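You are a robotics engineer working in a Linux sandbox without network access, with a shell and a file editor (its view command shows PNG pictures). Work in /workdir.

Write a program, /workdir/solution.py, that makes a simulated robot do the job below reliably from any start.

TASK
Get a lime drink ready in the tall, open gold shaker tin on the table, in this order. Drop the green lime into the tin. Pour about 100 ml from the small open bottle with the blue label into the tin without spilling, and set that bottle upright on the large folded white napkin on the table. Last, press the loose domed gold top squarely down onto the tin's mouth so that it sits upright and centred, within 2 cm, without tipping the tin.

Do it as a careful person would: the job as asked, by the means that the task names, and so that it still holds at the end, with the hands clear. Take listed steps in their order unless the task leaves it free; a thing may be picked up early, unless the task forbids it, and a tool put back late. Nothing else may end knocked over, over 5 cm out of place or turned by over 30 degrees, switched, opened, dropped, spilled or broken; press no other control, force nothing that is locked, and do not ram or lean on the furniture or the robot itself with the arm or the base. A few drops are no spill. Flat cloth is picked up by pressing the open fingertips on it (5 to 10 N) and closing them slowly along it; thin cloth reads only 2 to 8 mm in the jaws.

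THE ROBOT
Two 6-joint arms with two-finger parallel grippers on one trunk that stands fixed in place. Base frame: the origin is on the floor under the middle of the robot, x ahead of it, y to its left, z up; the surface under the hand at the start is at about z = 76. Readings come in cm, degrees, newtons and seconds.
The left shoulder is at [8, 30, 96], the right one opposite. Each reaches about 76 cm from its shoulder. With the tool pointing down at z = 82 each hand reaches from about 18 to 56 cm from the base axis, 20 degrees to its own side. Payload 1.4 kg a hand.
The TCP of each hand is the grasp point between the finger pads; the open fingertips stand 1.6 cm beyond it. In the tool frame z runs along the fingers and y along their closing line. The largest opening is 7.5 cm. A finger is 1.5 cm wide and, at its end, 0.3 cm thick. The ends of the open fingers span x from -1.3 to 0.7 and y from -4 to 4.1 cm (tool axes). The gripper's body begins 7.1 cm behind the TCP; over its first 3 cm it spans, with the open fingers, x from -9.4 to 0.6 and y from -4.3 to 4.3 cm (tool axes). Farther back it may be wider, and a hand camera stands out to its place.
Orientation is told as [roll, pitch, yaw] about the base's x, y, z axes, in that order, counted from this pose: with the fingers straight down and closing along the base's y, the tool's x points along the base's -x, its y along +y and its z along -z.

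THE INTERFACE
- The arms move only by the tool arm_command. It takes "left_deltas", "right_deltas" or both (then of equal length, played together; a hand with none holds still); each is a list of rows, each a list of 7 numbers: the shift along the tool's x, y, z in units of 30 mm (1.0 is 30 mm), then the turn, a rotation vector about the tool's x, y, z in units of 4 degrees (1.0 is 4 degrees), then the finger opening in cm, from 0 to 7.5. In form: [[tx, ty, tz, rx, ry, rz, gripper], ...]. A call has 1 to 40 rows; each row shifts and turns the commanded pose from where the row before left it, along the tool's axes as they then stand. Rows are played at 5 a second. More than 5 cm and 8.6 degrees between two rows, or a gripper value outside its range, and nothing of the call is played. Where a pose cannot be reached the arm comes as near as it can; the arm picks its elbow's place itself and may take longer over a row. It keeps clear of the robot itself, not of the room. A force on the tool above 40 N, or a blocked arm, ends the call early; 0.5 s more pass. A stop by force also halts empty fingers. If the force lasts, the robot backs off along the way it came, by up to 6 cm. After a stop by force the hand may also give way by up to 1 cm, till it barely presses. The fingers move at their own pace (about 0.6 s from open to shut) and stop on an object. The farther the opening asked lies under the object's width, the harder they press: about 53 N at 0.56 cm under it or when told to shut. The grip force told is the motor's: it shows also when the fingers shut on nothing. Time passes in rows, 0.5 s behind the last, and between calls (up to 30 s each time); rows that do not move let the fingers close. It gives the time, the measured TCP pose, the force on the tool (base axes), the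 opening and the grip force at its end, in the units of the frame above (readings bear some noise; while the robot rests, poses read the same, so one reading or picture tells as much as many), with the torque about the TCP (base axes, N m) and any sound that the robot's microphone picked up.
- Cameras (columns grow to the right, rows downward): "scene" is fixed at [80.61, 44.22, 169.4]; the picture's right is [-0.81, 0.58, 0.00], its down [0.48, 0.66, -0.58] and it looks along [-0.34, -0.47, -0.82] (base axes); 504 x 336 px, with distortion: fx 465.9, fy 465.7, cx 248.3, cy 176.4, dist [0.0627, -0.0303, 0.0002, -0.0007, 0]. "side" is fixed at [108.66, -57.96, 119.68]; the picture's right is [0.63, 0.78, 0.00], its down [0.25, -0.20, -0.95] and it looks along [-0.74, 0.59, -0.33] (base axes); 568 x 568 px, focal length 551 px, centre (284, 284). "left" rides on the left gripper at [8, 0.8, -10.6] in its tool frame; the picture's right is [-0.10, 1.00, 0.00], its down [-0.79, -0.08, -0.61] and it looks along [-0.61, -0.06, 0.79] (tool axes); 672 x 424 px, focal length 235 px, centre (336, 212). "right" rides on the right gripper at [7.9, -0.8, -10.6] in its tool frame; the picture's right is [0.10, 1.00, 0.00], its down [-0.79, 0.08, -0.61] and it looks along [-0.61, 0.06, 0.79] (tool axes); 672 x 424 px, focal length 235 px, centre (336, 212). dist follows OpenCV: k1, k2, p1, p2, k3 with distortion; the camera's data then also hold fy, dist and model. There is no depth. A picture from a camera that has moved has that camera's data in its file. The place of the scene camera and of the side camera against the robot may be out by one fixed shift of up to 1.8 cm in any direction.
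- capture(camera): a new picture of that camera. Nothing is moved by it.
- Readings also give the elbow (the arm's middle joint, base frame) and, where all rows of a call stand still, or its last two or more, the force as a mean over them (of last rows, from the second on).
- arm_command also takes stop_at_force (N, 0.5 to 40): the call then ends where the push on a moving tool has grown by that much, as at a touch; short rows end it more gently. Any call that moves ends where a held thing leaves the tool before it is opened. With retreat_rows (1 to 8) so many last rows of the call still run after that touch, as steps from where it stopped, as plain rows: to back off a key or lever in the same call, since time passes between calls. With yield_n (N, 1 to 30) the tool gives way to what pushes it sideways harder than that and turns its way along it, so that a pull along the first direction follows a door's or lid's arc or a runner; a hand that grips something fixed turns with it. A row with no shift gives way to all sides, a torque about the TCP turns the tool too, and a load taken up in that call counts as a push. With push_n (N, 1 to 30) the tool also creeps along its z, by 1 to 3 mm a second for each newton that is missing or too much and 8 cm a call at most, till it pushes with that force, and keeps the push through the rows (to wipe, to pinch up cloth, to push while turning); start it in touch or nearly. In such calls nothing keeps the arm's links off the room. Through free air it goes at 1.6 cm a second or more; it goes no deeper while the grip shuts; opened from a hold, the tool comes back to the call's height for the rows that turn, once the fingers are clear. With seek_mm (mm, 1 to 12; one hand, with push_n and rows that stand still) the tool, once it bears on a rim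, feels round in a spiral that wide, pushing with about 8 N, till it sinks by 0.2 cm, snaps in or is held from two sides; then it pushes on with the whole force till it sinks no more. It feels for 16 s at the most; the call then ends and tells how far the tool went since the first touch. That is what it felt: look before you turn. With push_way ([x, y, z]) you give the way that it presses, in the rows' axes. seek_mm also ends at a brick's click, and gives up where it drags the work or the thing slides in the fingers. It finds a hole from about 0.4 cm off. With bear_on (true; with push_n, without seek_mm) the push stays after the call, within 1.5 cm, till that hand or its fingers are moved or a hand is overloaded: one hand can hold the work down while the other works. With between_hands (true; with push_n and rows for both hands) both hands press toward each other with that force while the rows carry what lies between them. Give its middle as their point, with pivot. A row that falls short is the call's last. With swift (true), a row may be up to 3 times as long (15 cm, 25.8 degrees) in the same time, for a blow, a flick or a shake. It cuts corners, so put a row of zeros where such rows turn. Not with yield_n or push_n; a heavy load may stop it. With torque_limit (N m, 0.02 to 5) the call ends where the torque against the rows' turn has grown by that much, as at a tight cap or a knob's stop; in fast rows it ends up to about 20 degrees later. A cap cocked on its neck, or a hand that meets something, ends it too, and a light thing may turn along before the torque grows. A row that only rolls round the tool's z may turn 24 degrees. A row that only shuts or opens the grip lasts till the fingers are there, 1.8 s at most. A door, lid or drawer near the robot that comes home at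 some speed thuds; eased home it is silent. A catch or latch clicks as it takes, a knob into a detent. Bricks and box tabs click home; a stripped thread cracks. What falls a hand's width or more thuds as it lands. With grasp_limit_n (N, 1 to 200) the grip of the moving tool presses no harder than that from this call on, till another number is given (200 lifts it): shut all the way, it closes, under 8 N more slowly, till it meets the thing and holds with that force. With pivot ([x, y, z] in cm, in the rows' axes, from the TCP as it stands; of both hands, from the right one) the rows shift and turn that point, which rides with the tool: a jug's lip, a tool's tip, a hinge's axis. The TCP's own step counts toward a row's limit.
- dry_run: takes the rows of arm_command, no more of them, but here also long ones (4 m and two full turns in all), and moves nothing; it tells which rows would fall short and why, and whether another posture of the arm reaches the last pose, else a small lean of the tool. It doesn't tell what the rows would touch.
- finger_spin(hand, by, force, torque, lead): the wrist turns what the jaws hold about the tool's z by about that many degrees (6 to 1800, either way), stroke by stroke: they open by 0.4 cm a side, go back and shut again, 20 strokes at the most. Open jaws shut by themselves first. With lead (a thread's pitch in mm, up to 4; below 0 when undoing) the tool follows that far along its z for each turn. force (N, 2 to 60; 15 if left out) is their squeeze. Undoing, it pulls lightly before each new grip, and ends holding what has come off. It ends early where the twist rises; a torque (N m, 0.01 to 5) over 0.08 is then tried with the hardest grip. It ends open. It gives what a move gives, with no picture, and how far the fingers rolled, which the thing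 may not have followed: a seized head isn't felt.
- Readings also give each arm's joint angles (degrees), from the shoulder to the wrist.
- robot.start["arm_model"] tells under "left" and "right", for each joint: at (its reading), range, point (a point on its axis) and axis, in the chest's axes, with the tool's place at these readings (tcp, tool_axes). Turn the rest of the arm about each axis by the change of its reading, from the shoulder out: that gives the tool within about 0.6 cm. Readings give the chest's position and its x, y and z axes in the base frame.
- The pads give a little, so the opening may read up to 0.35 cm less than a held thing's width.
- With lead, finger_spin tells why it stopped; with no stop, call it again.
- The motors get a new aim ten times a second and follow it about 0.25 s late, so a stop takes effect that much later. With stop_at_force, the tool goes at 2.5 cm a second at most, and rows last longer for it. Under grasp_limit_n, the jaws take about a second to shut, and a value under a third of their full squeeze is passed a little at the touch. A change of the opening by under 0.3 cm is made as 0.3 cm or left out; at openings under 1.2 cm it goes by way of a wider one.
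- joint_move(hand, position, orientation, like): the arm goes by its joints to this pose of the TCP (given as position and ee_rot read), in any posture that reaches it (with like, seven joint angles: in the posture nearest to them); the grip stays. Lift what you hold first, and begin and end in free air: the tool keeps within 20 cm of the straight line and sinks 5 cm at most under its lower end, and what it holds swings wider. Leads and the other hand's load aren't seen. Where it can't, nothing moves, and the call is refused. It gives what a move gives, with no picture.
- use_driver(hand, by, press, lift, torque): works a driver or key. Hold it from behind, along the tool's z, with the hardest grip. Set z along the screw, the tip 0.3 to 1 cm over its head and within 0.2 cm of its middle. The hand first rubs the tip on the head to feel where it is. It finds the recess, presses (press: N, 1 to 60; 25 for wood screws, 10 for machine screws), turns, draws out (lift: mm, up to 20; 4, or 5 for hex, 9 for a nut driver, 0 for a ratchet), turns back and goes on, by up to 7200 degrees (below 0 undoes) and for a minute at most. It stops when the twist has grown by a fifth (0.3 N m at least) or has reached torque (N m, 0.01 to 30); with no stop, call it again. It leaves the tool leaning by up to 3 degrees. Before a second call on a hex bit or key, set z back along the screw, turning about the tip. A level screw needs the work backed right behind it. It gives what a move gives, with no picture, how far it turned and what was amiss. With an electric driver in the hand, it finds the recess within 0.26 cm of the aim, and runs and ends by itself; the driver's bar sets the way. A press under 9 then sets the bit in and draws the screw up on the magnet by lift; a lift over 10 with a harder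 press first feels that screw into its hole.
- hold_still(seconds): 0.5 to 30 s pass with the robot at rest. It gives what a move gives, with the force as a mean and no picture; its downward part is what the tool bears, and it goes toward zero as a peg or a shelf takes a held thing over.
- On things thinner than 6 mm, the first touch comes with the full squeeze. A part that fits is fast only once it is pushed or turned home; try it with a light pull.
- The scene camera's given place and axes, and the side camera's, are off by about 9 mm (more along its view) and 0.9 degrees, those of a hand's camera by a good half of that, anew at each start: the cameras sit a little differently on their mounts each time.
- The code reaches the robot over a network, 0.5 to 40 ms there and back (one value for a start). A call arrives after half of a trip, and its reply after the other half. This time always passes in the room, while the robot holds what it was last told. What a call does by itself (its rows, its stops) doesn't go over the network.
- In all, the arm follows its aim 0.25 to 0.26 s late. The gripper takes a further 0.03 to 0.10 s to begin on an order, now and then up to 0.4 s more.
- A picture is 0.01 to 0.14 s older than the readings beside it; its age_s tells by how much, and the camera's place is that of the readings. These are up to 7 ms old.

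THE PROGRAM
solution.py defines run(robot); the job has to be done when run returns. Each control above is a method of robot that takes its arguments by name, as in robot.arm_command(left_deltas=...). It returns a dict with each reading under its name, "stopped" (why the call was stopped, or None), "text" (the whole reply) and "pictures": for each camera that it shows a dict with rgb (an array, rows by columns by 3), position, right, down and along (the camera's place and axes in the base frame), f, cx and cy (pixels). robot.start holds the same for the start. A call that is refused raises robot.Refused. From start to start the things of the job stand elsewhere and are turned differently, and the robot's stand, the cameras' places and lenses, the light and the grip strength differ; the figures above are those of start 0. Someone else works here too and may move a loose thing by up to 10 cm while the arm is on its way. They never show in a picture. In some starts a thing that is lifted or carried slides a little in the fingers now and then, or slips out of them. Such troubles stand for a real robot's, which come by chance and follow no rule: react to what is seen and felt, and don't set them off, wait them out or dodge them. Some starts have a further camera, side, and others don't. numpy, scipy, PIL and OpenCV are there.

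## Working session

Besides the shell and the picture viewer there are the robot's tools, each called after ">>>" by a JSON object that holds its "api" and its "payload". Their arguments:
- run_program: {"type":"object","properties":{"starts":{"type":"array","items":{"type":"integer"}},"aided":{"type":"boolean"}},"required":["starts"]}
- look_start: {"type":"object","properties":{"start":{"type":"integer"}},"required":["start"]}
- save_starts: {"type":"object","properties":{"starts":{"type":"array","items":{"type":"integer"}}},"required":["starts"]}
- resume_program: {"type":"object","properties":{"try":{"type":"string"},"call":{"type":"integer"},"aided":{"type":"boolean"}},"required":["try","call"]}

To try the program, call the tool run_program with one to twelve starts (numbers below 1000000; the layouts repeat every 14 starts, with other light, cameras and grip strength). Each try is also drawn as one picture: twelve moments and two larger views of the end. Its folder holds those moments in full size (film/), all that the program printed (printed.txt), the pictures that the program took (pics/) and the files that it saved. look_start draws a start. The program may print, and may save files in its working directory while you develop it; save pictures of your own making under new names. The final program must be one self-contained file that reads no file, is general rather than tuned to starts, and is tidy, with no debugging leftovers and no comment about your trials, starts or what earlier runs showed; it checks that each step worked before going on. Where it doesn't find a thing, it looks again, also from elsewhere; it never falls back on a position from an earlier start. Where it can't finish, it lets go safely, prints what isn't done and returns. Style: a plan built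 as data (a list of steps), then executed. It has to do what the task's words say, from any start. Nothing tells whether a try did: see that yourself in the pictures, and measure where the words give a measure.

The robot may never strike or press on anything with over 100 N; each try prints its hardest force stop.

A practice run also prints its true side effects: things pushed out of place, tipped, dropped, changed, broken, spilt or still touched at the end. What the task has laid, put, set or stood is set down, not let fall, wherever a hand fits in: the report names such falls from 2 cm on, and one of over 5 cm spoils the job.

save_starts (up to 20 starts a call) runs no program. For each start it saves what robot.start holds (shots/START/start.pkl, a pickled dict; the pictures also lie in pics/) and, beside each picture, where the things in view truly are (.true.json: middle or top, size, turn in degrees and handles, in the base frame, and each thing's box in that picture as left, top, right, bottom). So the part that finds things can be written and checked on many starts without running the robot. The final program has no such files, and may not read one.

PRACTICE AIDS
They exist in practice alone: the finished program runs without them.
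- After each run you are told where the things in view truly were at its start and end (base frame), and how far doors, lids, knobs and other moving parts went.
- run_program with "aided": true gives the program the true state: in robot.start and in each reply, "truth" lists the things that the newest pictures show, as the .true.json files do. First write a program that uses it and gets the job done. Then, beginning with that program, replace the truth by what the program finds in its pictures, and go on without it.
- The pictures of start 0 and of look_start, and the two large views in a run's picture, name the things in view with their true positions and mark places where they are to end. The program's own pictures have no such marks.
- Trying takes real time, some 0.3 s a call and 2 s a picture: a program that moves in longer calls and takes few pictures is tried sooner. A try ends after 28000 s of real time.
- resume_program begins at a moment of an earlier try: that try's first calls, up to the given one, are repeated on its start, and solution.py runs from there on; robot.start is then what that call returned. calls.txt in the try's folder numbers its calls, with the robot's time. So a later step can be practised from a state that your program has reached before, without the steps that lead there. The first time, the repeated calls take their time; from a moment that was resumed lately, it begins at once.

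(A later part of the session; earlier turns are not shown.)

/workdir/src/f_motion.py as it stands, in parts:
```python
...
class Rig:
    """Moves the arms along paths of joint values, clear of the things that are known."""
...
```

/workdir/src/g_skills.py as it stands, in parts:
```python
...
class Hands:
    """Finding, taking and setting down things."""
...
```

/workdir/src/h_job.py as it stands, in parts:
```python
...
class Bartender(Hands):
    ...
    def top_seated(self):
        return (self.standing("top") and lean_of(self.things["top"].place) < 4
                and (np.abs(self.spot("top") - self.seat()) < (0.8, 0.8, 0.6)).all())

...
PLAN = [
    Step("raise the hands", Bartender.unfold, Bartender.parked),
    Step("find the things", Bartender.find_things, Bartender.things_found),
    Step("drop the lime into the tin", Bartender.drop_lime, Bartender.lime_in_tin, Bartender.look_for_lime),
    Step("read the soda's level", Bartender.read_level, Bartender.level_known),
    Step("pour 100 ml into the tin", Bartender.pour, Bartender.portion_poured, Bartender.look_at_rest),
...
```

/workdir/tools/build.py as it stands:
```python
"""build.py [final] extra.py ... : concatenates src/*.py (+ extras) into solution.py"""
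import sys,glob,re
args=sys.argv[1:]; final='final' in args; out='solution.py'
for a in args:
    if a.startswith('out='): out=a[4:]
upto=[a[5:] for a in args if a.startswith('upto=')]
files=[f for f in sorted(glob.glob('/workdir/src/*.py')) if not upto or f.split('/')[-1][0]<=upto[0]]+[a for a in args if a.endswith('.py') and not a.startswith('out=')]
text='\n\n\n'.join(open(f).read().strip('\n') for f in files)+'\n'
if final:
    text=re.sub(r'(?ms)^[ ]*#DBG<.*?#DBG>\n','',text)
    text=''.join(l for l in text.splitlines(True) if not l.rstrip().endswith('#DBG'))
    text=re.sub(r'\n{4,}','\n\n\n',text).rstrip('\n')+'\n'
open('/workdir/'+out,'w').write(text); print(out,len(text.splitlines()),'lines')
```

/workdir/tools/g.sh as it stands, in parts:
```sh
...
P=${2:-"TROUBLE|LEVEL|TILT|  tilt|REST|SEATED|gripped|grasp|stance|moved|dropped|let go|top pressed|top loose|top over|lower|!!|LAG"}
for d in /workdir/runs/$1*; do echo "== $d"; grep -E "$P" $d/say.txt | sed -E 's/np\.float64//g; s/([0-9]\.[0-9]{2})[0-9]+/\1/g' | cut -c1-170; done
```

```bash
cd /workdir && for s in 0 1 4 8; do echo "== $s"; sed -n '/top over: course/,$p' runs/030_start$s/say.txt | sed -E 's/np\.float64//g; s/([0-9]\.[0-9]{2})[0-9]+/\1/g' | cut -c1-200 | head -22; done; echo == 3;  sed -n '/top over: course/,$p' runs/030_start3/say.txt | sed -E 's/np\.float64//g; s/([0-9]\.[0-9]{2})[0-9]+/\1/g' | cut -c1-170 | head -50
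```

```text
== 0
[ 64.0] top over: course 112.79
[ 77.8] !! ['heard: thud, thud']
[ 86.8] look 19 l tin[0.2 0.4 0. ] lim[0.1 0.5 0. ] | fal 0.29/0.29 fal 0.31/0.31 top 0.22/0.22 top 0.00/0.00
[ 86.8] look 20 r tin[0.2 0.4 0. ] lim[0.1 0.5 0. ] bot[0.2 0.2 0. ] nap[ 0.4  0.2 -0.1] | fal 0.36/0.36 fal 0.31/0.31 fal 0.29/0.29 top 0.00/0.00
[ 95.3] look 21 l tin[0.2 0.4 0. ] lim[0.1 0.5 0. ] nap[ 0.4  0.2 -0.1] | fal 0.22/0.35 fal 0.23/0.30 fal 0.28/0.28 top 0.19/0.19 top 0.00/0.00
[103.2] look 22 r tin[0.2 0.4 0. ] lim[0.1 0.5 0. ] bot[0.3 0.2 0. ] nap[ 0.4  0.2 -0.1] | fal 0.19/0.62 top 0.26/0.45 top 0.30/0.30 top 0.00/0.00 bot 0.67/0.67 bot 0.67/0.67 bot 0.68/0.68 bot 0.65/0.
[110.5] look 23 l tin[0.2 0.4 0. ] lim[0.1 0.5 0. ] bot[0.2 0.2 0. ] nap[ 0.4  0.2 -0.1] | fal 0.18/0.53 fal 0.31/0.31 fal 0.16/0.42 top 0.10/0.21 top 0.12/0.14 bot 0.63/0.63 bot 0.64/0.64 bot 0.55/0.
[117.3] look 24 r tin[0.2 0.4 0. ] lim[0.  0.5 0. ] bot[0.2 0.2 0. ] nap[ 0.4  0.2 -0.1] | fal 0.31/0.31 fal 0.22/0.23 top 0.05/0.18 top 0.00/0.00
[124.3] look 25 l tin[0.2 0.3 0. ] lim[0.1 0.4 0. ] nap[ 0.4  0.2 -0.1] | fal 0.28/0.28 fal 0.34/0.34 fal 0.25/0.25 top 0.23/0.23 top 0.00/0.00
[132.1] look 26 r tin[0.2 0.2 0. ] lim[0.  0.3 0. ] bot[0.2 0.  0. ] nap[ 0.3  0.  -0.1] | lim 0.38/0.66 lim 0.44/0.75 lim 0.44/0.75 fal 0.21/0.37 fal 0.24/0.48 top 0.21/0.35 top 0.16/0.27
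[139.1] look 27 l tin[0.2 0.2 0. ] lim[0.1 0.3 0. ] nap[ 0.3 -0.  -0.1] | fal 0.15/0.29 fal 0.15/0.26 fal 0.45/0.45 top 0.09/0.22 top 0.08/0.08 top 0.00/0.00
[147.1] look 28 r tin[0.2 0.2 0. ] lim[0.1 0.3 0. ] bot[0.2 0.  0. ] nap[ 0.4  0.  -0.1] | lim 0.73/0.73 fal 0.25/0.41 fal 0.07/0.17 fal 0.20/0.39 top 0.00/0.00 bot 0.58/0.58 bot 0.60/0.60 bot 0.60/0.
[156.1] look 29 l tin[0.2 0.2 0. ] lim[0.1 0.3 0. ] bot[0.2 0.  0. ] nap[ 0.4  0.  -0.1] | fal 0.26/0.26 top 0.00/0.00
[164.1] look 30 r tin[ 0.3  0.2 -0. ] lim[0.2 0.3 0. ] bot[0.3 0.  0. ] nap[ 0.4  0.1 -0.1] | fal 0.15/0.26 fal 0.06/0.07
[171.5] look 31 l tin[0.3 0.2 0. ] lim[0.2 0.3 0. ] nap[ 0.4  0.  -0.1] | fal 0.50/0.50 fal 0.11/0.32 fal 0.17/0.20 top 0.10/0.12 top 0.17/0.17 top 0.00/0.00
[179.7] look 32 r tin[ 0.3  0.2 -0. ] bot[ 0.3 -0.   0. ] nap[ 0.4  0.  -0.1] | lim 0.27/0.53 lim 0.33/0.67 lim 0.32/0.65 lim 0.31/0.63 fal 0.35/0.52 top 0.22/0.31 top 0.15/0.24 top 0.00/0.00 bot 0.50
[185.0] TROUBLE press the top onto the tin the fallen top and the top cannot be found
[185.0] look 33 l tin[ 0.3  0.2 -0. ] lim[0.2 0.3 0. ] | nap 0.23/0.34 fal 0.31/0.31 top 0.20/0.20 top 0.21/0.21 top 0.00/0.00
[185.0] look 34 r tin[ 0.3  0.2 -0. ] lim[0.2 0.3 0. ] bot[ 0.3 -0.   0. ] nap[ 0.4  0.  -0.1] | fal 0.35/0.35 fal 0.33/0.33 fal 0.22/0.22 top 0.00/0.00
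[193.1] look 35 l tin[ 0.3  0.2 -0. ] lim[0.2 0.3 0. ] nap[ 0.4  0.  -0.1] | fal 0.20/0.31 fal 0.23/0.34 fal 0.23/0.24 top 0.17/0.17 top 0.00/0.00
[200.6] look 36 r tin[ 0.3  0.2 -0. ] lim[0.2 0.3 0. ] bot[0.3 0.  0. ] nap[ 0.4  0.  -0.1] | fal 0.27/0.50 top 0.29/0.52 top 0.35/0.35 top 0.00/0.00 bot 0.71/0.71 bot 0.71/0.71
[207.5] look 37 l tin[ 0.3  0.2 -0. ] lim[0.2 0.3 0. ] bot[ 0.3 -0.   0. ] nap[ 0.4  0.  -0.1] | fal 0.17/0.53 fal 0.18/0.45 fal 0.20/0.31 top 0.13/0.28 top 0.17/0.20 bot 0.63/0.63 bot 0.64/0.64 bot 0
== 1
[ 60.6] top over: course 81.48
[ 84.0] look 19 l tin[-0.1  0.   0. ] lim[-0.2  0.1 -0. ] nap[ 0.2  0.1 -0.1] | fal 0.55/0.55 fal 0.19/0.19 fal 0.31/0.31 top 0.37/0.37 top 0.18/0.18 top 0.29/0.40 top 0.04/0.04
[ 84.0] look 20 r tin[-0.   0.1  0. ] lim[-0.2  0.1 -0. ] nap[ 0.2  0.1 -0.1] bot[-0.2 -0.2 -0. ] | fal 0.30/0.30 top 0.31/0.31 top 0.26/0.26 top 0.04/0.04
[ 91.5] look 21 l tin[-0.  0.  0.] nap[ 0.2  0.1 -0.1] | fal 0.26/0.33 fal 0.16/0.16 fal 0.34/0.34 top 0.16/0.16 top 0.26/0.31 top 0.06/0.06
[ 99.1] look 22 r tin[-0.1  0.   0. ] lim[-0.1  0.1 -0. ] nap[ 0.1  0.1 -0.1] | fal 0.41/0.41 fal 0.42/0.53 fal 0.47/0.54 top 0.50/0.50 top 0.28/0.28 top 0.32/0.33 top 0.06/0.08
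[106.6] look 23 l tin[-0.1  0.   0. ] nap[ 0.1  0.1 -0.1] bot[-0.1 -0.2  0. ] | fal 0.20/0.56 fal 0.15/0.47 top 0.14/0.30 top 0.12/0.33 top 0.26/0.32 top 0.02/0.03 bot 0.45/0.57 bot 0.46/0.58 bot 0.45
[113.2] look 24 r tin[-0.1  0.1  0. ] lim[-0.2  0.2 -0. ] nap[ 0.1  0.1 -0.1] | fal 0.39/0.39 fal 0.21/0.44 fal 0.27/0.27 top 0.37/0.37 top 0.35/0.58 top 0.23/0.24 top 0.04/0.04
[120.3] look 25 l nap[ 0.1  0.1 -0.1] | fal 0.47/0.69 fal 0.31/0.31 fal 0.22/0.32 top 0.21/0.21 top 0.17/0.26 top 0.29/0.29 top 0.04/0.04
[127.7] look 26 r tin[-0.1  0.   0. ] nap[ 0.1  0.1 -0.1] | fal 0.25/0.52 fal 0.42/0.42 fal 0.22/0.33 top 0.28/0.28 top 0.18/0.26 top 0.12/0.25
[134.9] look 27 l tin[-0.1  0.   0. ] lim[-0.1  0.2 -0. ] nap[ 0.1  0.1 -0.1] | fal 0.58/0.58 fal 0.16/0.32 fal 0.30/0.30 top 0.31/0.31 top 0.17/0.23 top 0.12/0.19 top 0.31/0.31
[143.1] look 28 r tin[-0.1  0.   0. ] lim[-0.1  0.2 -0. ] nap[ 0.1  0.1 -0.1] bot[-0.2 -0.2  0. ] | fal 0.24/0.59 fal 0.32/0.32 fal 0.37/0.37 top 0.21/0.39 top 0.26/0.26 top 0.23/0.29
[151.1] look 29 l tin[-0.1  0.   0. ] lim[-0.1  0.2 -0. ] nap[ 0.2  0.1 -0.1] | fal 0.54/0.54 fal 0.26/0.26 top 0.18/0.19 top 0.22/0.22 top 0.02/0.02
[158.7] look 30 r tin[0. 0. 0.] nap[ 0.3  0.1 -0.1] bot[-0.  -0.2  0. ] | fal 0.24/0.24 fal 0.20/0.20 fal 0.19/0.27 top 0.36/0.36 top 0.29/0.29 top 0.13/0.22 top 0.00/0.00
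[166.5] look 31 l tin[0.1 0.  0. ] lim[-0.   0.2 -0. ] nap[ 0.3  0.1 -0.1] | lim 0.68/0.68 lim 0.69/0.69 lim 0.69/0.69 fal 0.34/0.55 fal 0.36/0.36 fal 0.18/0.24 top 0.26/0.41 top 0.08/0.12 top 0.26/0.
[174.7] look 32 r tin[0. 0. 0.] lim[-0.1  0.2 -0. ] nap[ 0.2  0.1 -0.1] bot[-0.  -0.2  0. ] | fal 0.15/0.39 fal 0.25/0.38 fal 0.33/0.33 top 0.13/0.37 top 0.17/0.43 top 0.25/0.25 top 0.00/0.00
[180.0] TROUBLE press the top onto the tin the fallen top and the top cannot be found
[180.0] look 33 l tin[0. 0. 0.] lim[-0.1  0.2 -0. ] nap[ 0.2  0.1 -0.1] | fal 0.55/0.55 fal 0.37/0.37 fal 0.17/0.17 top 0.35/0.35 top 0.17/0.17 top 0.22/0.32 top 0.06/0.06
[180.0] look 34 r tin[0. 0. 0.] lim[-0.1  0.2 -0. ] nap[ 0.2  0.1 -0.1] bot[-0.  -0.2  0. ] | fal 0.29/0.29 fal 0.33/0.34 top 0.31/0.31 top 0.28/0.28 top 0.06/0.06
[187.0] look 35 l tin[0. 0. 0.] nap[ 0.2  0.1 -0.1] | fal 0.27/0.30 fal 0.40/0.44 fal 0.21/0.21 top 0.22/0.22 top 0.34/0.39 top 0.17/0.17
[194.0] look 36 r tin[0. 0. 0.] lim[-0.1  0.2 -0. ] nap[ 0.2  0.1 -0.1] | fal 0.46/0.46 fal 0.40/0.50 fal 0.37/0.53 top 0.43/0.45 top 0.28/0.28 top 0.36/0.36 top 0.04/0.05
[201.1] look 37 l tin[0. 0. 0.] nap[ 0.2  0.1 -0.1] | fal 0.16/0.53 fal 0.18/0.45 fal 0.19/0.62 top 0.15/0.29 top 0.12/0.30 top 0.26/0.32 top 0.02/0.03 bot 0.38/0.55 bot 0.40/0.58 bot 0.40/0.58 bot 0.
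[208.4] look 38 r tin[0. 0. 0.] lim[-0.1  0.2 -0. ] nap[ 0.2  0.1 -0.1] | fal 0.44/0.44 fal 0.09/0.23 fal 0.29/0.29 top 0.38/0.38 top 0.33/0.46 top 0.27/0.33 top 0.04/0.04
== 4
[119.8] top over: course -138.88
[143.0]     found fallen top [41.2  2.  76. ] 0.75
[143.0] look 36 l tin[0.3 0.1 0. ] lim[-0.1  0.1 -0. ] fal[0.4 0.4 0.8] | nap 0.25/0.56 nap 0.10/0.29 fal 0.28/0.28 fal 0.36/0.36 top 0.27/0.37 top 0.22/0.22 top 0.04/0.04
[143.0] look 37 r tin[ 0.3  0.1 -0. ] lim[-0.1  0.1 -0. ] nap[ 0.5  0.3 -0.1] bot[ 0.4 -0.1  0. ] fal[0.3 0.5 0.8] | top 0.33/0.33 top 0.31/0.31 top 0.26/0.29 top 0.06/0.08
[149.2] look 38 l tin[ 0.3  0.1 -0. ] lim[-0.1  0.1 -0. ] nap[ 0.5  0.3 -0.1] fal[0.3 0.5 0.8] | top 0.25/0.34 top 0.19/0.19 top 0.08/0.12 top 0.00/0.00
[154.5] look 39 r tin[ 0.2 -0.  -0. ] nap[ 0.5  0.1 -0.1] bot[ 0.4 -0.2  0. ] fal[0.3 0.4 0.8] | lim 0.23/0.82 lim 0.22/0.79 lim 0.23/0.85 top 0.27/0.27 top 0.19/0.24 top 0.17/0.17 top 0.00/0.00
[159.4] look 40 l tin[ 0.2 -0.  -0. ] lim[-0.1  0.  -0. ] bot[ 0.4 -0.2  0. ] fal[0.3 0.4 0.8] | nap 0.22/0.56 nap 0.07/0.23 nap 0.26/0.34 top 0.16/0.21 top 0.25/0.25 top 0.08/0.13 top 0.02/0.02 bot 0
[164.9] look 41 r tin[ 0.1  0.  -0. ] lim[-0.2  0.1 -0. ] nap[ 0.4  0.2 -0.1] bot[ 0.3 -0.2  0. ] fal[0.2 0.5 0.8] | top 0.16/0.16 top 0.15/0.32 top 0.20/0.20 top 0.04/0.04
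[167.5] find top Counter({'tin': 6, 'fallen top': 6, 'lime': 5, 'napkin': 4, 'bottle': 4})
[167.5] TROUBLE press the top onto the tin the fallen top cannot be gripped where it stands
[167.5] look 42 l tin[ 0.1  0.  -0. ] lim[-0.2  0.1 -0. ] fal[0.2 0.5 0.8] | nap 0.26/0.57 nap 0.10/0.31 top 0.31/0.42 top 0.25/0.25
[167.5] look 43 r tin[ 0.1  0.  -0. ] lim[-0.2  0.1 -0. ] nap[ 0.4  0.2 -0.1] bot[ 0.3 -0.2  0. ] fal[0.2 0.5 0.8] | top 0.29/0.29 top 0.31/0.31
[171.5] look 44 l tin[ 0.1  0.  -0. ] lim[-0.2  0.1 -0. ] nap[ 0.4  0.2 -0.1] fal[0.2 0.5 0.8] | top 0.20/0.28 top 0.19/0.19 top 0.08/0.12
[176.9] look 45 r tin[ 0.1 -0.  -0. ] lim[-0.2  0.  -0. ] nap[ 0.3  0.1 -0.1] bot[ 0.2 -0.2  0. ] fal[0.1 0.4 0.8] | top 0.27/0.27 top 0.17/0.21 top 0.15/0.31
[181.7] look 46 l tin[ 0.1 -0.  -0. ] lim[-0.2  0.  -0. ] bot[ 0.2 -0.2  0. ] fal[0.1 0.4 0.8] | nap 0.22/0.56 nap 0.09/0.31 nap 0.18/0.23 top 0.10/0.14 top 0.25/0.25 bot 0.56/0.56 bot 0.52/0.52 bot 0
[186.8] look 47 r tin[ 0. -0. -0.] lim[-0.2  0.  -0. ] nap[ 0.3  0.1 -0.1] bot[ 0.2 -0.2  0. ] fal[0.1 0.5 0.8] | top 0.22/0.22 top 0.16/0.16 top 0.13/0.23
[189.3] find top Counter({'tin': 6, 'lime': 6, 'fallen top': 6, 'napkin': 4, 'bottle': 4})
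[189.3] TROUBLE press the top onto the tin the fallen top cannot be gripped where it stands
[189.3] look 48 l tin[ 0. -0. -0.] lim[-0.2  0.  -0. ] fal[0.1 0.5 0.8] | nap 0.24/0.56 nap 0.11/0.33 top 0.24/0.33 top 0.26/0.26
[189.3] look 49 r tin[ 0. -0. -0.] lim[-0.2  0.  -0. ] nap[ 0.3  0.1 -0.1] bot[ 0.2 -0.2  0. ] fal[0.1 0.5 0.8] | top 0.33/0.33 top 0.27/0.27
[193.1] look 50 l tin[ 0. -0. -0.] lim[-0.2  0.  -0. ] nap[ 0.3  0.1 -0.1] fal[0.1 0.5 0.8] | top 0.29/0.39 top 0.17/0.17 top 0.06/0.09
[198.5] look 51 r tin[ 0. -0. -0.] lim[-0.2  0.  -0. ] nap[ 0.3  0.1 -0.1] bot[ 0.1 -0.2  0. ] fal[0.1 0.4 0.8] | top 0.25/0.25 top 0.15/0.31 top 0.17/0.17
== 8
[ 60.2] top over: course 75.70
[ 81.7]     found fallen top [65.2 28.4 76. ] 0.87
[ 81.7] look 19 l tin[-0.2  0.   0. ] lim[-0.1  0.2 -0. ] nap[-0.1  0.  -0.1] fal[ 0.3 -0.3  0.8] | fal 0.49/0.49 fal 0.15/0.15 top 0.24/0.24 top 0.21/0.21 top 0.18/0.18 top 0.12/0.12
[ 81.7] look 20 r tin[-0.2  0.   0. ] lim[-0.1  0.2 -0. ] nap[-0.1  0.  -0.1] bot[-0.1  0.1  0. ] | fal 0.12/0.32 fal 0.22/0.52 fal 0.19/0.45 fal 0.21/0.37 top 0.21/0.41 top 0.30/0.30 top 0.00/0.00
[ 87.3] look 21 l tin[-0.2  0.   0. ] lim[-0.1  0.2 -0. ] nap[-0.1  0.  -0.1] fal[ 0.2 -0.4  0.8] | top 0.27/0.27 top 0.17/0.20 top 0.17/0.17 top 0.00/0.00
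[ 93.0] look 22 r tin[-0.2  0.   0. ] lim[-0.1  0.2 -0. ] nap[-0.2  0.  -0.1] bot[-0.1  0.1  0. ] | top 0.31/0.31 top 0.00/0.00
[ 98.3] look 23 l tin[-0.2  0.   0. ] lim[-0.1  0.2 -0. ] bot[-0.1  0.   0. ] fal[ 0.1 -0.4  0.8] | nap 0.24/0.67 nap 0.35/0.83 top 0.23/0.23 top 0.19/0.19 top 0.12/0.23 top 0.06/0.06 bot 0.73/0.73 bo
[103.3] look 24 r tin[-0.2  0.   0. ] lim[-0.1  0.2 -0. ] nap[-0.2  0.  -0.1] bot[-0.2  0.1  0. ] | fal 0.27/0.58 fal 0.25/0.54 fal 0.27/0.58 fal 0.15/0.47 fal 0.31/0.31 top 0.19/0.53 top 0.13/0.27 to
[106.2] find top Counter({'tin': 6, 'lime': 6, 'napkin': 5, 'bottle': 4, 'fallen top': 3})
[106.2] TROUBLE press the top onto the tin the fallen top cannot be gripped where it stands
[106.2] look 25 l tin[-0.2  0.   0. ] lim[-0.1  0.2 -0. ] nap[-0.2  0.  -0.1] fal[ 0.2 -0.3  0.8] | top 0.21/0.21 top 0.23/0.23
[106.2] look 26 r tin[-0.2  0.   0. ] lim[-0.1  0.2 -0. ] nap[-0.2  0.  -0.1] bot[-0.2  0.   0. ] | fal 0.19/0.45 fal 0.09/0.26 fal 0.17/0.43 fal 0.19/0.36 top 0.19/0.37
[110.5] look 27 l tin[-0.2  0.   0. ] lim[-0.2  0.2 -0. ] nap[-0.2  0.  -0.1] fal[ 0.1 -0.3  0.8] | top 0.31/0.31 top 0.12/0.12 top 0.15/0.15
[116.3] look 28 r tin[-0.2  0.   0. ] lim[-0.2  0.2 -0. ] nap[-0.2 -0.  -0.1] bot[-0.2  0.   0. ] | fal 0.26/0.39 top 0.39/0.46
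[121.4] look 29 l tin[-0.2  0.   0. ] lim[-0.2  0.2 -0. ] bot[-0.2  0.   0. ] fal[ 0.1 -0.4  0.8] | nap 0.25/0.74 nap 0.37/0.84 top 0.23/0.23 top 0.23/0.23 top 0.11/0.22 bot 0.74/0.74 bot 0.73/0.73
[126.4] look 30 r tin[-0.2  0.   0. ] lim[-0.2  0.2 -0. ] nap[-0.2 -0.  -0.1] bot[-0.2  0.   0. ] | fal 0.25/0.52 fal 0.29/0.58 fal 0.35/0.71 fal 0.25/0.70 fal 0.22/0.35 top 0.17/0.33 top 0.13/0.24
[129.3] find top Counter({'tin': 6, 'lime': 6, 'napkin': 5, 'bottle': 4, 'fallen top': 3})
[129.3] TROUBLE press the top onto the tin the fallen top cannot be gripped where it stands
[129.3] look 31 l tin[-0.2  0.   0. ] lim[-0.2  0.2 -0. ] nap[-0.2  0.  -0.1] fal[ 0.1 -0.3  0.8] | top 0.25/0.25 top 0.19/0.19 top 0.18/0.18
[129.3] look 32 r tin[-0.2  0.   0. ] lim[-0.2  0.2 -0. ] nap[-0.2  0.  -0.1] bot[-0.2  0.   0. ] | fal 0.14/0.35 fal 0.16/0.36 fal 0.16/0.41 fal 0.19/0.36 top 0.17/0.33 top 0.31/0.31
[133.7] look 33 l tin[-0.2  0.   0. ] lim[-0.2  0.2 -0. ] nap[-0.2 -0.  -0.1] fal[ 0.1 -0.4  0.8] | top 0.31/0.31 top 0.13/0.13 top 0.10/0.18
[139.4] look 34 r tin[-0.2  0.   0. ] lim[-0.2  0.2 -0. ] nap[-0.2  0.  -0.1] bot[-0.2  0.   0. ] | fal 0.22/0.36 top 0.42/0.46 top 0.22/0.34
== 3
[ 63.1] top over: course -138.59
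[ 86.2]     found fallen top [36.4 23.6 76. ] 0.84
[ 86.2] look 19 l tin[-0.2  0.1  0. ] lim[-0.3 -0.  -0. ] fal[-0.2  0.5  0.8] | nap 0.17/0.61 nap 0.18/0.64 nap 0.39/0.70 nap 0.19/0.70 fal 0.29/0.52 fal 0.19/0.19 top 0.
[ 86.2] look 20 r tin[-0.2  0.1  0. ] lim[-0.4 -0.  -0. ] nap[-0.   0.1 -0.1] bot[0.  0.1 0. ] fal[-0.2  0.5  0.8] | top 0.26/0.56 top 0.26/0.26 top 0.31/0.31 top 0.00/0.
[ 92.3] look 21 l tin[-0.2  0.   0. ] lim[-0.4 -0.1 -0. ] nap[-0.   0.1 -0.1] fal[-0.2  0.4  0.8] | top 0.16/0.16 top 0.09/0.20 top 0.13/0.18 top 0.00/0.00
[ 97.8] look 22 r tin[-0.2  0.   0. ] lim[-0.4 -0.1 -0. ] nap[-0.   0.1 -0.1] bot[-0.   0.1  0. ] fal[-0.2  0.5  0.8] | fal 0.74/0.74 fal 0.74/0.74 top 0.28/0.28 top 0.23
[102.8] look 23 l tin[-0.2  0.   0. ] lim[-0.4 -0.1 -0. ] bot[-0.   0.1  0. ] | nap 0.19/0.39 nap 0.22/0.47 top 0.08/0.15 top 0.23/0.27 top 0.27/0.27 top 0.00/0.00 bot 0.
[108.1] look 24 r tin[-0.2  0.1  0. ] lim[-0.4 -0.1 -0. ] nap[ 0.   0.1 -0.1] bot[0. 0. 0.] fal[-0.2  0.5  0.8] | top 0.27/0.39 top 0.23/0.23 top 0.27/0.27 top 0.00/0.00
[111.0] find top Counter({'tin': 6, 'lime': 6, 'fallen top': 5, 'napkin': 4, 'bottle': 4})
[115.1] look 25 l tin[-0.1  0.   0. ] lim[-0.3 -0.1 -0. ] fal[-0.   0.5  0.8] | tin 0.21/0.72 nap 0.36/0.65 nap 0.43/0.63 nap 0.39/0.39 nap 0.40/0.58 nap 0.41/0.61
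[115.1] grasp fallen top left -116 110 [-0.05 -0.11  0.99]
[122.7] look 26 l tin[-0.1 -0.   0. ] fal[0.1 0.5 0.8] | nap 0.21/0.50 nap 0.08/0.19
[122.7] look 27 r tin[-0.1 -0.   0. ] lim[-0.2 -0.1 -0. ] nap[ 0.1 -0.  -0.1] bot[ 0.1 -0.   0. ] fal[0.1 0.5 0.8] | 
[125.6] look 28 l tin[-0. -0.  0.] fal[0.1 0.5 0.8] | nap 0.11/0.31
[125.6] look 29 r tin[-0. -0.  0.] lim[-0.2 -0.1 -0. ] nap[ 0.1 -0.1 -0.1] bot[ 0.1 -0.   0. ] | fal 0.20/0.67 fal 0.27/0.74 fal 0.21/0.58 fal 0.20/0.50 fal 0.21/0.29
[128.5] look 30 l tin[-0. -0.  0.] fal[0.1 0.5 0.8] | 
[128.5] look 31 r tin[-0. -0.  0.] lim[-0.2 -0.1 -0. ] nap[ 0.1 -0.1 -0.1] bot[ 0.1 -0.   0. ] | fal 0.15/0.40
[131.1] look 32 l fal[0.1 0.5 0.8] | 
[131.1] look 33 r tin[-0. -0.  0.] lim[-0.2 -0.1 -0. ] nap[ 0.1 -0.1 -0.1] bot[ 0.1 -0.   0. ] | 
[134.5] look 34 l fal[0.1 0.5 0.8] | 
[134.5] look 35 r tin[-0.  -0.1  0. ] lim[-0.2 -0.1 -0. ] nap[ 0.2 -0.1 -0.1] bot[ 0.1 -0.   0. ] | 
[137.6] gripped fallen top 4.51 off centre [-0.07  0.1  -0.05] square -0.12
[146.2] look 36 l tin[-0. -0.  0.] fal[0.2 0.6 1. ]/2:104 | 
[146.2] gripped top 4.51 off centre [-0.05 -0.02 -0.1 ] square 0.04
[149.8] look 37 r tin[-0.1 -0.1  0. ] nap[ 0.1 -0.1 -0.1] top[-0.1  0.1  0.2]/104:104 | tin 0.73/0.74 tin 0.73/0.74
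[167.2] look 38 l top[ 0.1 -0.1  0.3]/2:2 | 
[167.2] look 39 r tin[-0.1 -0.1  0. ] lim[-0.2 -0.1 -0. ] nap[ 0.1 -0.1 -0.1] bot[ 0.1 -0.1  0. ] | 
[170.5] look 40 r tin[-0.1 -0.1  0. ] nap[ 0.1 -0.1 -0.1] top[ 0.  -0.1  0.3]/2:2 | top 0.45/0.63 top 0.47/0.69
[175.2] look 41 l top[-0.  -0.1  0.1]/8:8 | 
[175.2] look 42 r tin[-0.1 -0.1  0. ] nap[ 0.1 -0.1 -0.1] | top 0.31/0.53 top 0.30/0.50
[175.2] top over tin -1 [ 0.4  -0.23  4.21] 8.19 ([51.1, 0.0, 98.0], 8, [92.6, 103.3]) ([51.3, -0.1, 83.1], 0, [76.0, 90.2])
[177.3] look 43 l top[ 0.1 -0.   0.1]/8:8 | 
[177.3] look 44 r tin[-0.1 -0.1  0. ] nap[ 0.1 -0.1 -0.1] | top 0.21/0.46 top 0.28/0.68
[177.3] top over tin -1 [ 0.39 -0.19  2.5 ] 8.10 ([51.0, 0.0, 96.3], 8, [90.9, 101.6]) ([51.3, -0.1, 83.1], 0, [76.0, 90.2])
[180.7] top over tin -1 [ 0.47 -0.22  1.05] 8.22 ([51.1, 0.0, 94.8], 8, [89.5, 100.2]) ([51.3, -0.1, 83.1], 0, [76.0, 90.2])
[185.8] top over tin -1 [-0.25  0.13  0.95] 8.02 ([50.4, 0.3, 94.7], 8, [89.3, 100.0]) ([51.2, -0.1, 83.1], 1, [76.0, 90.3])
[196.7] look 45 l top[-0.  -0.   0.2] | 
[196.7] look 46 r nap[ 0.2 -0.2 -0.1] | 
[196.7] top loose [-0.15  0.05  0.01] 0.77 ([51.1, -0.1, 93.8], 0, [89.2, 98.4])
[200.4] top pressed [0.   0.   1.77] 9.03 [1.7, -0.5, -0.5]
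[201.6] top pressed [0.   0.   3.54] 9.03 [1.1, -1.7, 0.8]
[202.7] top pressed [0. 0. 0.] 9.03 [0.8, -1.3, 0.4]
[203.6] top pressed ([51.1, -0.1, 93.8], 0, [89.2, 98.5]) ([51.3, -0.1, 83.1], 0, [76.0, 90.2])
[217.6] look 47 r tin[ 0.  -0.1  0. ] nap[ 0.2 -0.2 -0.1] | top 0.29/0.57 top 0.38/0.71
[220.0] look 48 r tin[ 0.1 -0.   0. ] nap[ 0.2 -0.2 -0.1] top[-0.1 -0.2  0.2] | 
[225.8] look 49 l tin[ 0.  -0.1  0. ] bot[ 0.1 -0.1  0. ] | nap 0.24/0.67 nap 0.22/0.39 top 0.34/0.62 top 0.40/0.72 bot 0.64/0.66 bot 0.65/0.66 bot 0.62/0.62 bot 0.22/0.3
[228.8] look 50 l tin[ 0.  -0.1  0. ] bot[ 0.  -0.1  0. ] top[ 0.1 -0.1  0.1] | nap 0.29/0.97 nap 0.29/1.00 nap 0.21/0.68 nap 0.32/0.74
[228.8] SEATED [-0.13  0.05 -0.12] 0.27 ([51.1, -0.1, 93.8], 0, [89.2, 98.4]) ([51.3, -0.1, 83.1], 0, [76.0, 90.2])
```

```bash
cd /workdir && ls runs/030_start4; grep -rl "pressed home" runs --include=*.txt --include=*.json | head; cat runs/030_start3/calls.txt | tail -32 | cut -c1-200; grep -h "top pressed \[" runs/02[6-8]*/say.txt | awk 'NR%3==2' | sed -E 's/([0-9]\.[0-9]{2})[0-9]+/\1/g'
```

```text
calls.txt
film
film.png
log.pkl
pics
printed.txt
say.txt
solution.py
v001.jpg
v002.jpg
v003.jpg
v004.jpg
v005.jpg
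v006.jpg
v007.jpg
v008.jpg
v009.jpg
v010.jpg
v011.jpg
v012.jpg
v013.jpg
v014.jpg
v015.jpg
v016.jpg
v017.jpg
v018.jpg
v019.jpg
v020.jpg
v021.jpg
v022.jpg
v023.jpg
v024.jpg
v025.jpg
v026.jpg
v027.jpg
v028.jpg
v029.jpg
v030.jpg
v031.jpg
v032.jpg
v033.jpg
v034.jpg
v035.jpg
v036.jpg
v037.jpg
v038.jpg
v039.jpg
v040.jpg
v041.jpg
v042.jpg
v043.jpg
v044.jpg
v045.jpg
v046.jpg
v047.jpg
v048.jpg
v049.jpg
v050.jpg
v051.jpg
v052.jpg
v053.jpg
v054.jpg
v055.jpg
v056.jpg
v057.jpg
v058.jpg
v059.jpg
v060.jpg
v061.jpg
v062.jpg
v063.jpg
v064.jpg
v065.jpg
v066.jpg
v067.jpg
v068.jpg
v069.jpg
v070.jpg
v071.jpg
106 182.4 s arm_command
107 183.5 s arm_command
108 184.7 s arm_command
109 185.8 s arm_command
110 188.2 s arm_command
111 190.1 s arm_command
112 191.1 s arm_command
113 194.4 s arm_command
114 195.5 s arm_command
115 196.7 s arm_command
116 196.7 s capture
117 197.1 s capture
118 199.3 s arm_command
119 200.4 s arm_command
120 201.6 s arm_command
121 202.7 s arm_command
122 203.6 s arm_command
123 205.6 s arm_command
124 207.5 s arm_command
125 210.2 s arm_command
126 211.8 s arm_command
127 215.7 s arm_command
128 217.6 s arm_command
129 217.6 s capture
130 220.0 s arm_command
131 220.0 s capture
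132 223.0 s arm_command
133 225.8 s arm_command
134 225.8 s capture
135 228.8 s arm_command
136 228.8 s capture
137 232.0 s arm_command
[320.6] top pressed [0.   0.   6.61] 4.83 [0.5, 0.0, 7.1]
[330.8] top pressed [0.   0.   5.53] 5.78 [-3.5, 1.9, 4.9]
[327.8] top pressed [0.   0.   5.51] 5.80 [-3.9, 2.5, 4.5]
[319.0] top pressed [0.   0.   4.88] 6.55 [-2.5, 3.2, 3.4]
[392.2] top pressed [0.   0.   4.42] 7.24 [0.6, -1.0, 5.9]
[337.6] top pressed [0.   0.   4.73] 6.76 [1.7, -1.7, 7.1]
[336.2] top pressed [0.   0.   3.39] 9.42 [3.6, -2.1, 5.6]
[338.2] top pressed [0.   0.   4.23] 7.56 [0.8, 0.4, 5.5]
[342.1] top pressed [0.   0.   3.77] 8.48 [-3.5, 1.9, 3.2]
[318.2] top pressed [0.   0.   6.58] 4.86 [1.4, -0.5, 8.5]
[353.7] top pressed [0.   0.   5.99] 5.34 [0.1, -0.7, 7.9]
[354.8] top pressed [0.   0.   5.54] 5.78 [0.2, -0.5, 5.8]
[353.0] top pressed [0.   0.   4.35] 7.34 [1.9, 0.5, 6.0]
[362.5] top pressed [0.   0.   5.47] 5.84 [1.1, -0.7, 5.8]
[364.4] top pressed [0.   0.   4.86] 6.59 [0.9, -0.3, 5.7]
[378.0] top pressed [0.   0.   4.39] 7.29 [0.5, -0.1, 5.8]
[350.7] top pressed [0.   0.   4.02] 7.96 [-5.0, 2.0, 3.2]
[333.6] top pressed [0.   0.   4.67] 6.85 [-2.1, 0.9, 4.7]
[343.1] top pressed [0.   0.   4.95] 6.46 [-1.9, 1.2, 4.8]
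[317.4] top pressed [0.   0.   4.74] 6.74 [-1.8, 2.0, 3.3]
[331.4] top pressed [0.   0.   5.02] 6.37 [2.9, -2.0, 7.9]
[329.9] top pressed [0.   0.   3.97] 8.06 [-0.4, 0.0, 6.3]
[346.1] top pressed [0.   0.   4.67] 6.85 [-1.3, -1.1, 4.9]
[316.8] top pressed [0.   0.   5.02] 6.37 [-3.6, 0.8, 4.7]
```

```bash
cd /workdir && cat > dev/exp13.py <<'E'
# the top only, without any press
Rig.press = lambda self, arm, point, force: None
_grip = Hands.grip
def _g(self, arm, kind):
    if self.top_seated(): return
    _grip(self, arm, kind)
Hands.grip = _g
PLAN[:] = [PLAN[0], PLAN[1], PLAN[6], PLAN[7]]
E
python3 tools/build.py dev/dbg.py dev/exp13.py
```

```text
solution.py 1858 lines
```

>>> {"api": "run_program", "payload": {"starts": [0,1,3], "aided": true}}

```text
start 0: the program ran to its end; ended at 148 s after 89 calls; force stops 0; side effects: none; picture: runs/031_start0/film.png
truly, at the start (base frame, cm): lime middle [51.0, 6.4, 78.3], turned 76.0 degrees; cocktail shaker middle [62.5, 4.5, 83.1], turned 108.0 degrees; soda water bottle middle [48.7, -12.5, 84.1], turned 171.0 degrees; folded napkin middle [64.0, -15.0, 76.3], turned -90.0 degrees; shaker top middle [44.0, 29.8, 80.6], turned -12.0 degrees; dip dish middle [67.0, -31.0, 78.0], turned -90.0 degrees; record brush middle [69.0, 35.0, 77.1], turned -98.0 degrees; tumbler middle [68.0, -46.0, 80.6], turned -90.0 degrees; wine glass middle [81.0, -41.0, 86.2], turned -90.0 degrees; coaster middle [69.0, 61.0, 76.3], turned -90.0 degrees
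truly, at the end (base frame, cm): lime middle [51.0, 6.4, 78.3], turned 76.0 degrees; cocktail shaker middle [62.5, 4.5, 83.1], turned 108.0 degrees; soda water bottle middle [48.7, -12.5, 84.1], turned 171.0 degrees; folded napkin middle [64.0, -15.0, 76.3], turned -90.0 degrees; shaker top middle [62.5, 4.5, 93.8], turned -35.0 degrees
truly, parts that move: middle table drawer slides from 0 (shut) to 330 (open) mm: 0 at the start, 0 to 0 on the way, 0 at the end
The drink is ready.

start 1: the program ran to its end; ended at 142 s after 90 calls; force stops 0; side effects: none; picture: runs/031_start1/film.png
truly, at the start (base frame, cm): lime middle [34.3, 17.2, 78.3], turned -102.0 degrees; cocktail shaker middle [43.4, -4.8, 83.1], turned 151.0 degrees; soda water bottle middle [32.1, -24.5, 84.1], turned 22.0 degrees; folded napkin middle [65.0, -7.2, 76.3], turned 102.0 degrees; shaker top middle [48.9, 22.8, 80.6], turned -60.0 degrees; dip dish middle [62.0, -36.0, 78.0], turned -90.0 degrees; record brush middle [64.0, 30.0, 77.1], turned -98.0 degrees; coaster middle [64.0, 44.0, 76.3], turned -80.0 degrees; tumbler middle [63.0, -51.0, 80.6], turned -90.0 degrees; coaster middle [64.0, 56.0, 76.3], turned -90.0 degrees; wine glass middle [76.0, -46.0, 86.2], turned -90.0 degrees; foil capsule middle [76.9, -17.9, 97.9], turned 90.0 degrees; screw cap middle [77.1, -10.3, 90.0], turned 90.0 degrees; whisky bottle middle [83.5, 26.5, 91.1], turned -102.0 degrees; whisky bottle middle [83.0, 38.5, 94.3], turned -80.0 degrees
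truly, at the end (base frame, cm): lime middle [34.3, 17.2, 78.3], turned -102.0 degrees; cocktail shaker middle [43.4, -4.8, 83.1], turned 151.0 degrees; soda water bottle middle [32.1, -24.5, 84.1], turned 22.0 degrees; folded napkin middle [65.0, -7.2, 76.3], turned 102.0 degrees; shaker top middle [43.2, -4.8, 93.8], turned -92.0 degrees
The drink is ready.

start 3: the program ran to its end; ended at 139 s after 88 calls; force stops 0; side effects: none; picture: runs/031_start3/film.png
truly, at the start (base frame, cm): lime middle [34.5, -2.9, 78.3], turned -127.0 degrees; cocktail shaker middle [51.3, -0.1, 83.1], turned 19.0 degrees; soda water bottle middle [41.5, -19.2, 84.1], turned -164.0 degrees; folded napkin middle [69.2, -16.1, 76.3], turned 85.0 degrees; shaker top middle [50.4, 22.4, 80.6], turned 180.0 degrees; dip dish middle [62.0, -36.0, 78.0], turned -90.0 degrees; record brush middle [64.0, 30.0, 77.1], turned -98.0 degrees; coaster middle [64.0, 44.0, 76.3], turned -80.0 degrees; tumbler middle [63.0, -51.0, 80.6], turned -90.0 degrees; coaster middle [64.0, 56.0, 76.3], turned -90.0 degrees; wine glass middle [76.0, -46.0, 86.2], turned -90.0 degrees; foil capsule middle [76.9, -17.9, 97.9], turned 90.0 degrees; screw cap middle [77.1, -10.3, 90.0], turned 90.0 degrees; whisky bottle middle [83.5, 26.5, 91.1], turned -102.0 degrees; whisky bottle middle [83.0, 38.5, 94.3], turned -80.0 degrees
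truly, at the end (base frame, cm): lime middle [34.5, -2.9, 78.3], turned -127.0 degrees; cocktail shaker middle [51.3, -0.1, 83.1], turned 18.0 degrees; soda water bottle middle [41.5, -19.2, 84.1], turned -164.0 degrees; folded napkin middle [69.2, -16.1, 76.3], turned 85.0 degrees; shaker top middle [51.3, 0.0, 93.8], turned 156.0 degrees; screw cap middle [76.2, -17.9, 112.7], turned 90.0 degrees
The drink is ready.
```

```bash
cd /workdir && python3 tools/build.py dev/dbg.py && rm -rf src_bak2 && cp -r src src_bak2 && df -h /workdir | tail -1 && du -sh runs
```

```text
solution.py 1848 lines
/dev/vda        252G   11G   71G  14% /
9.0G	runs
```

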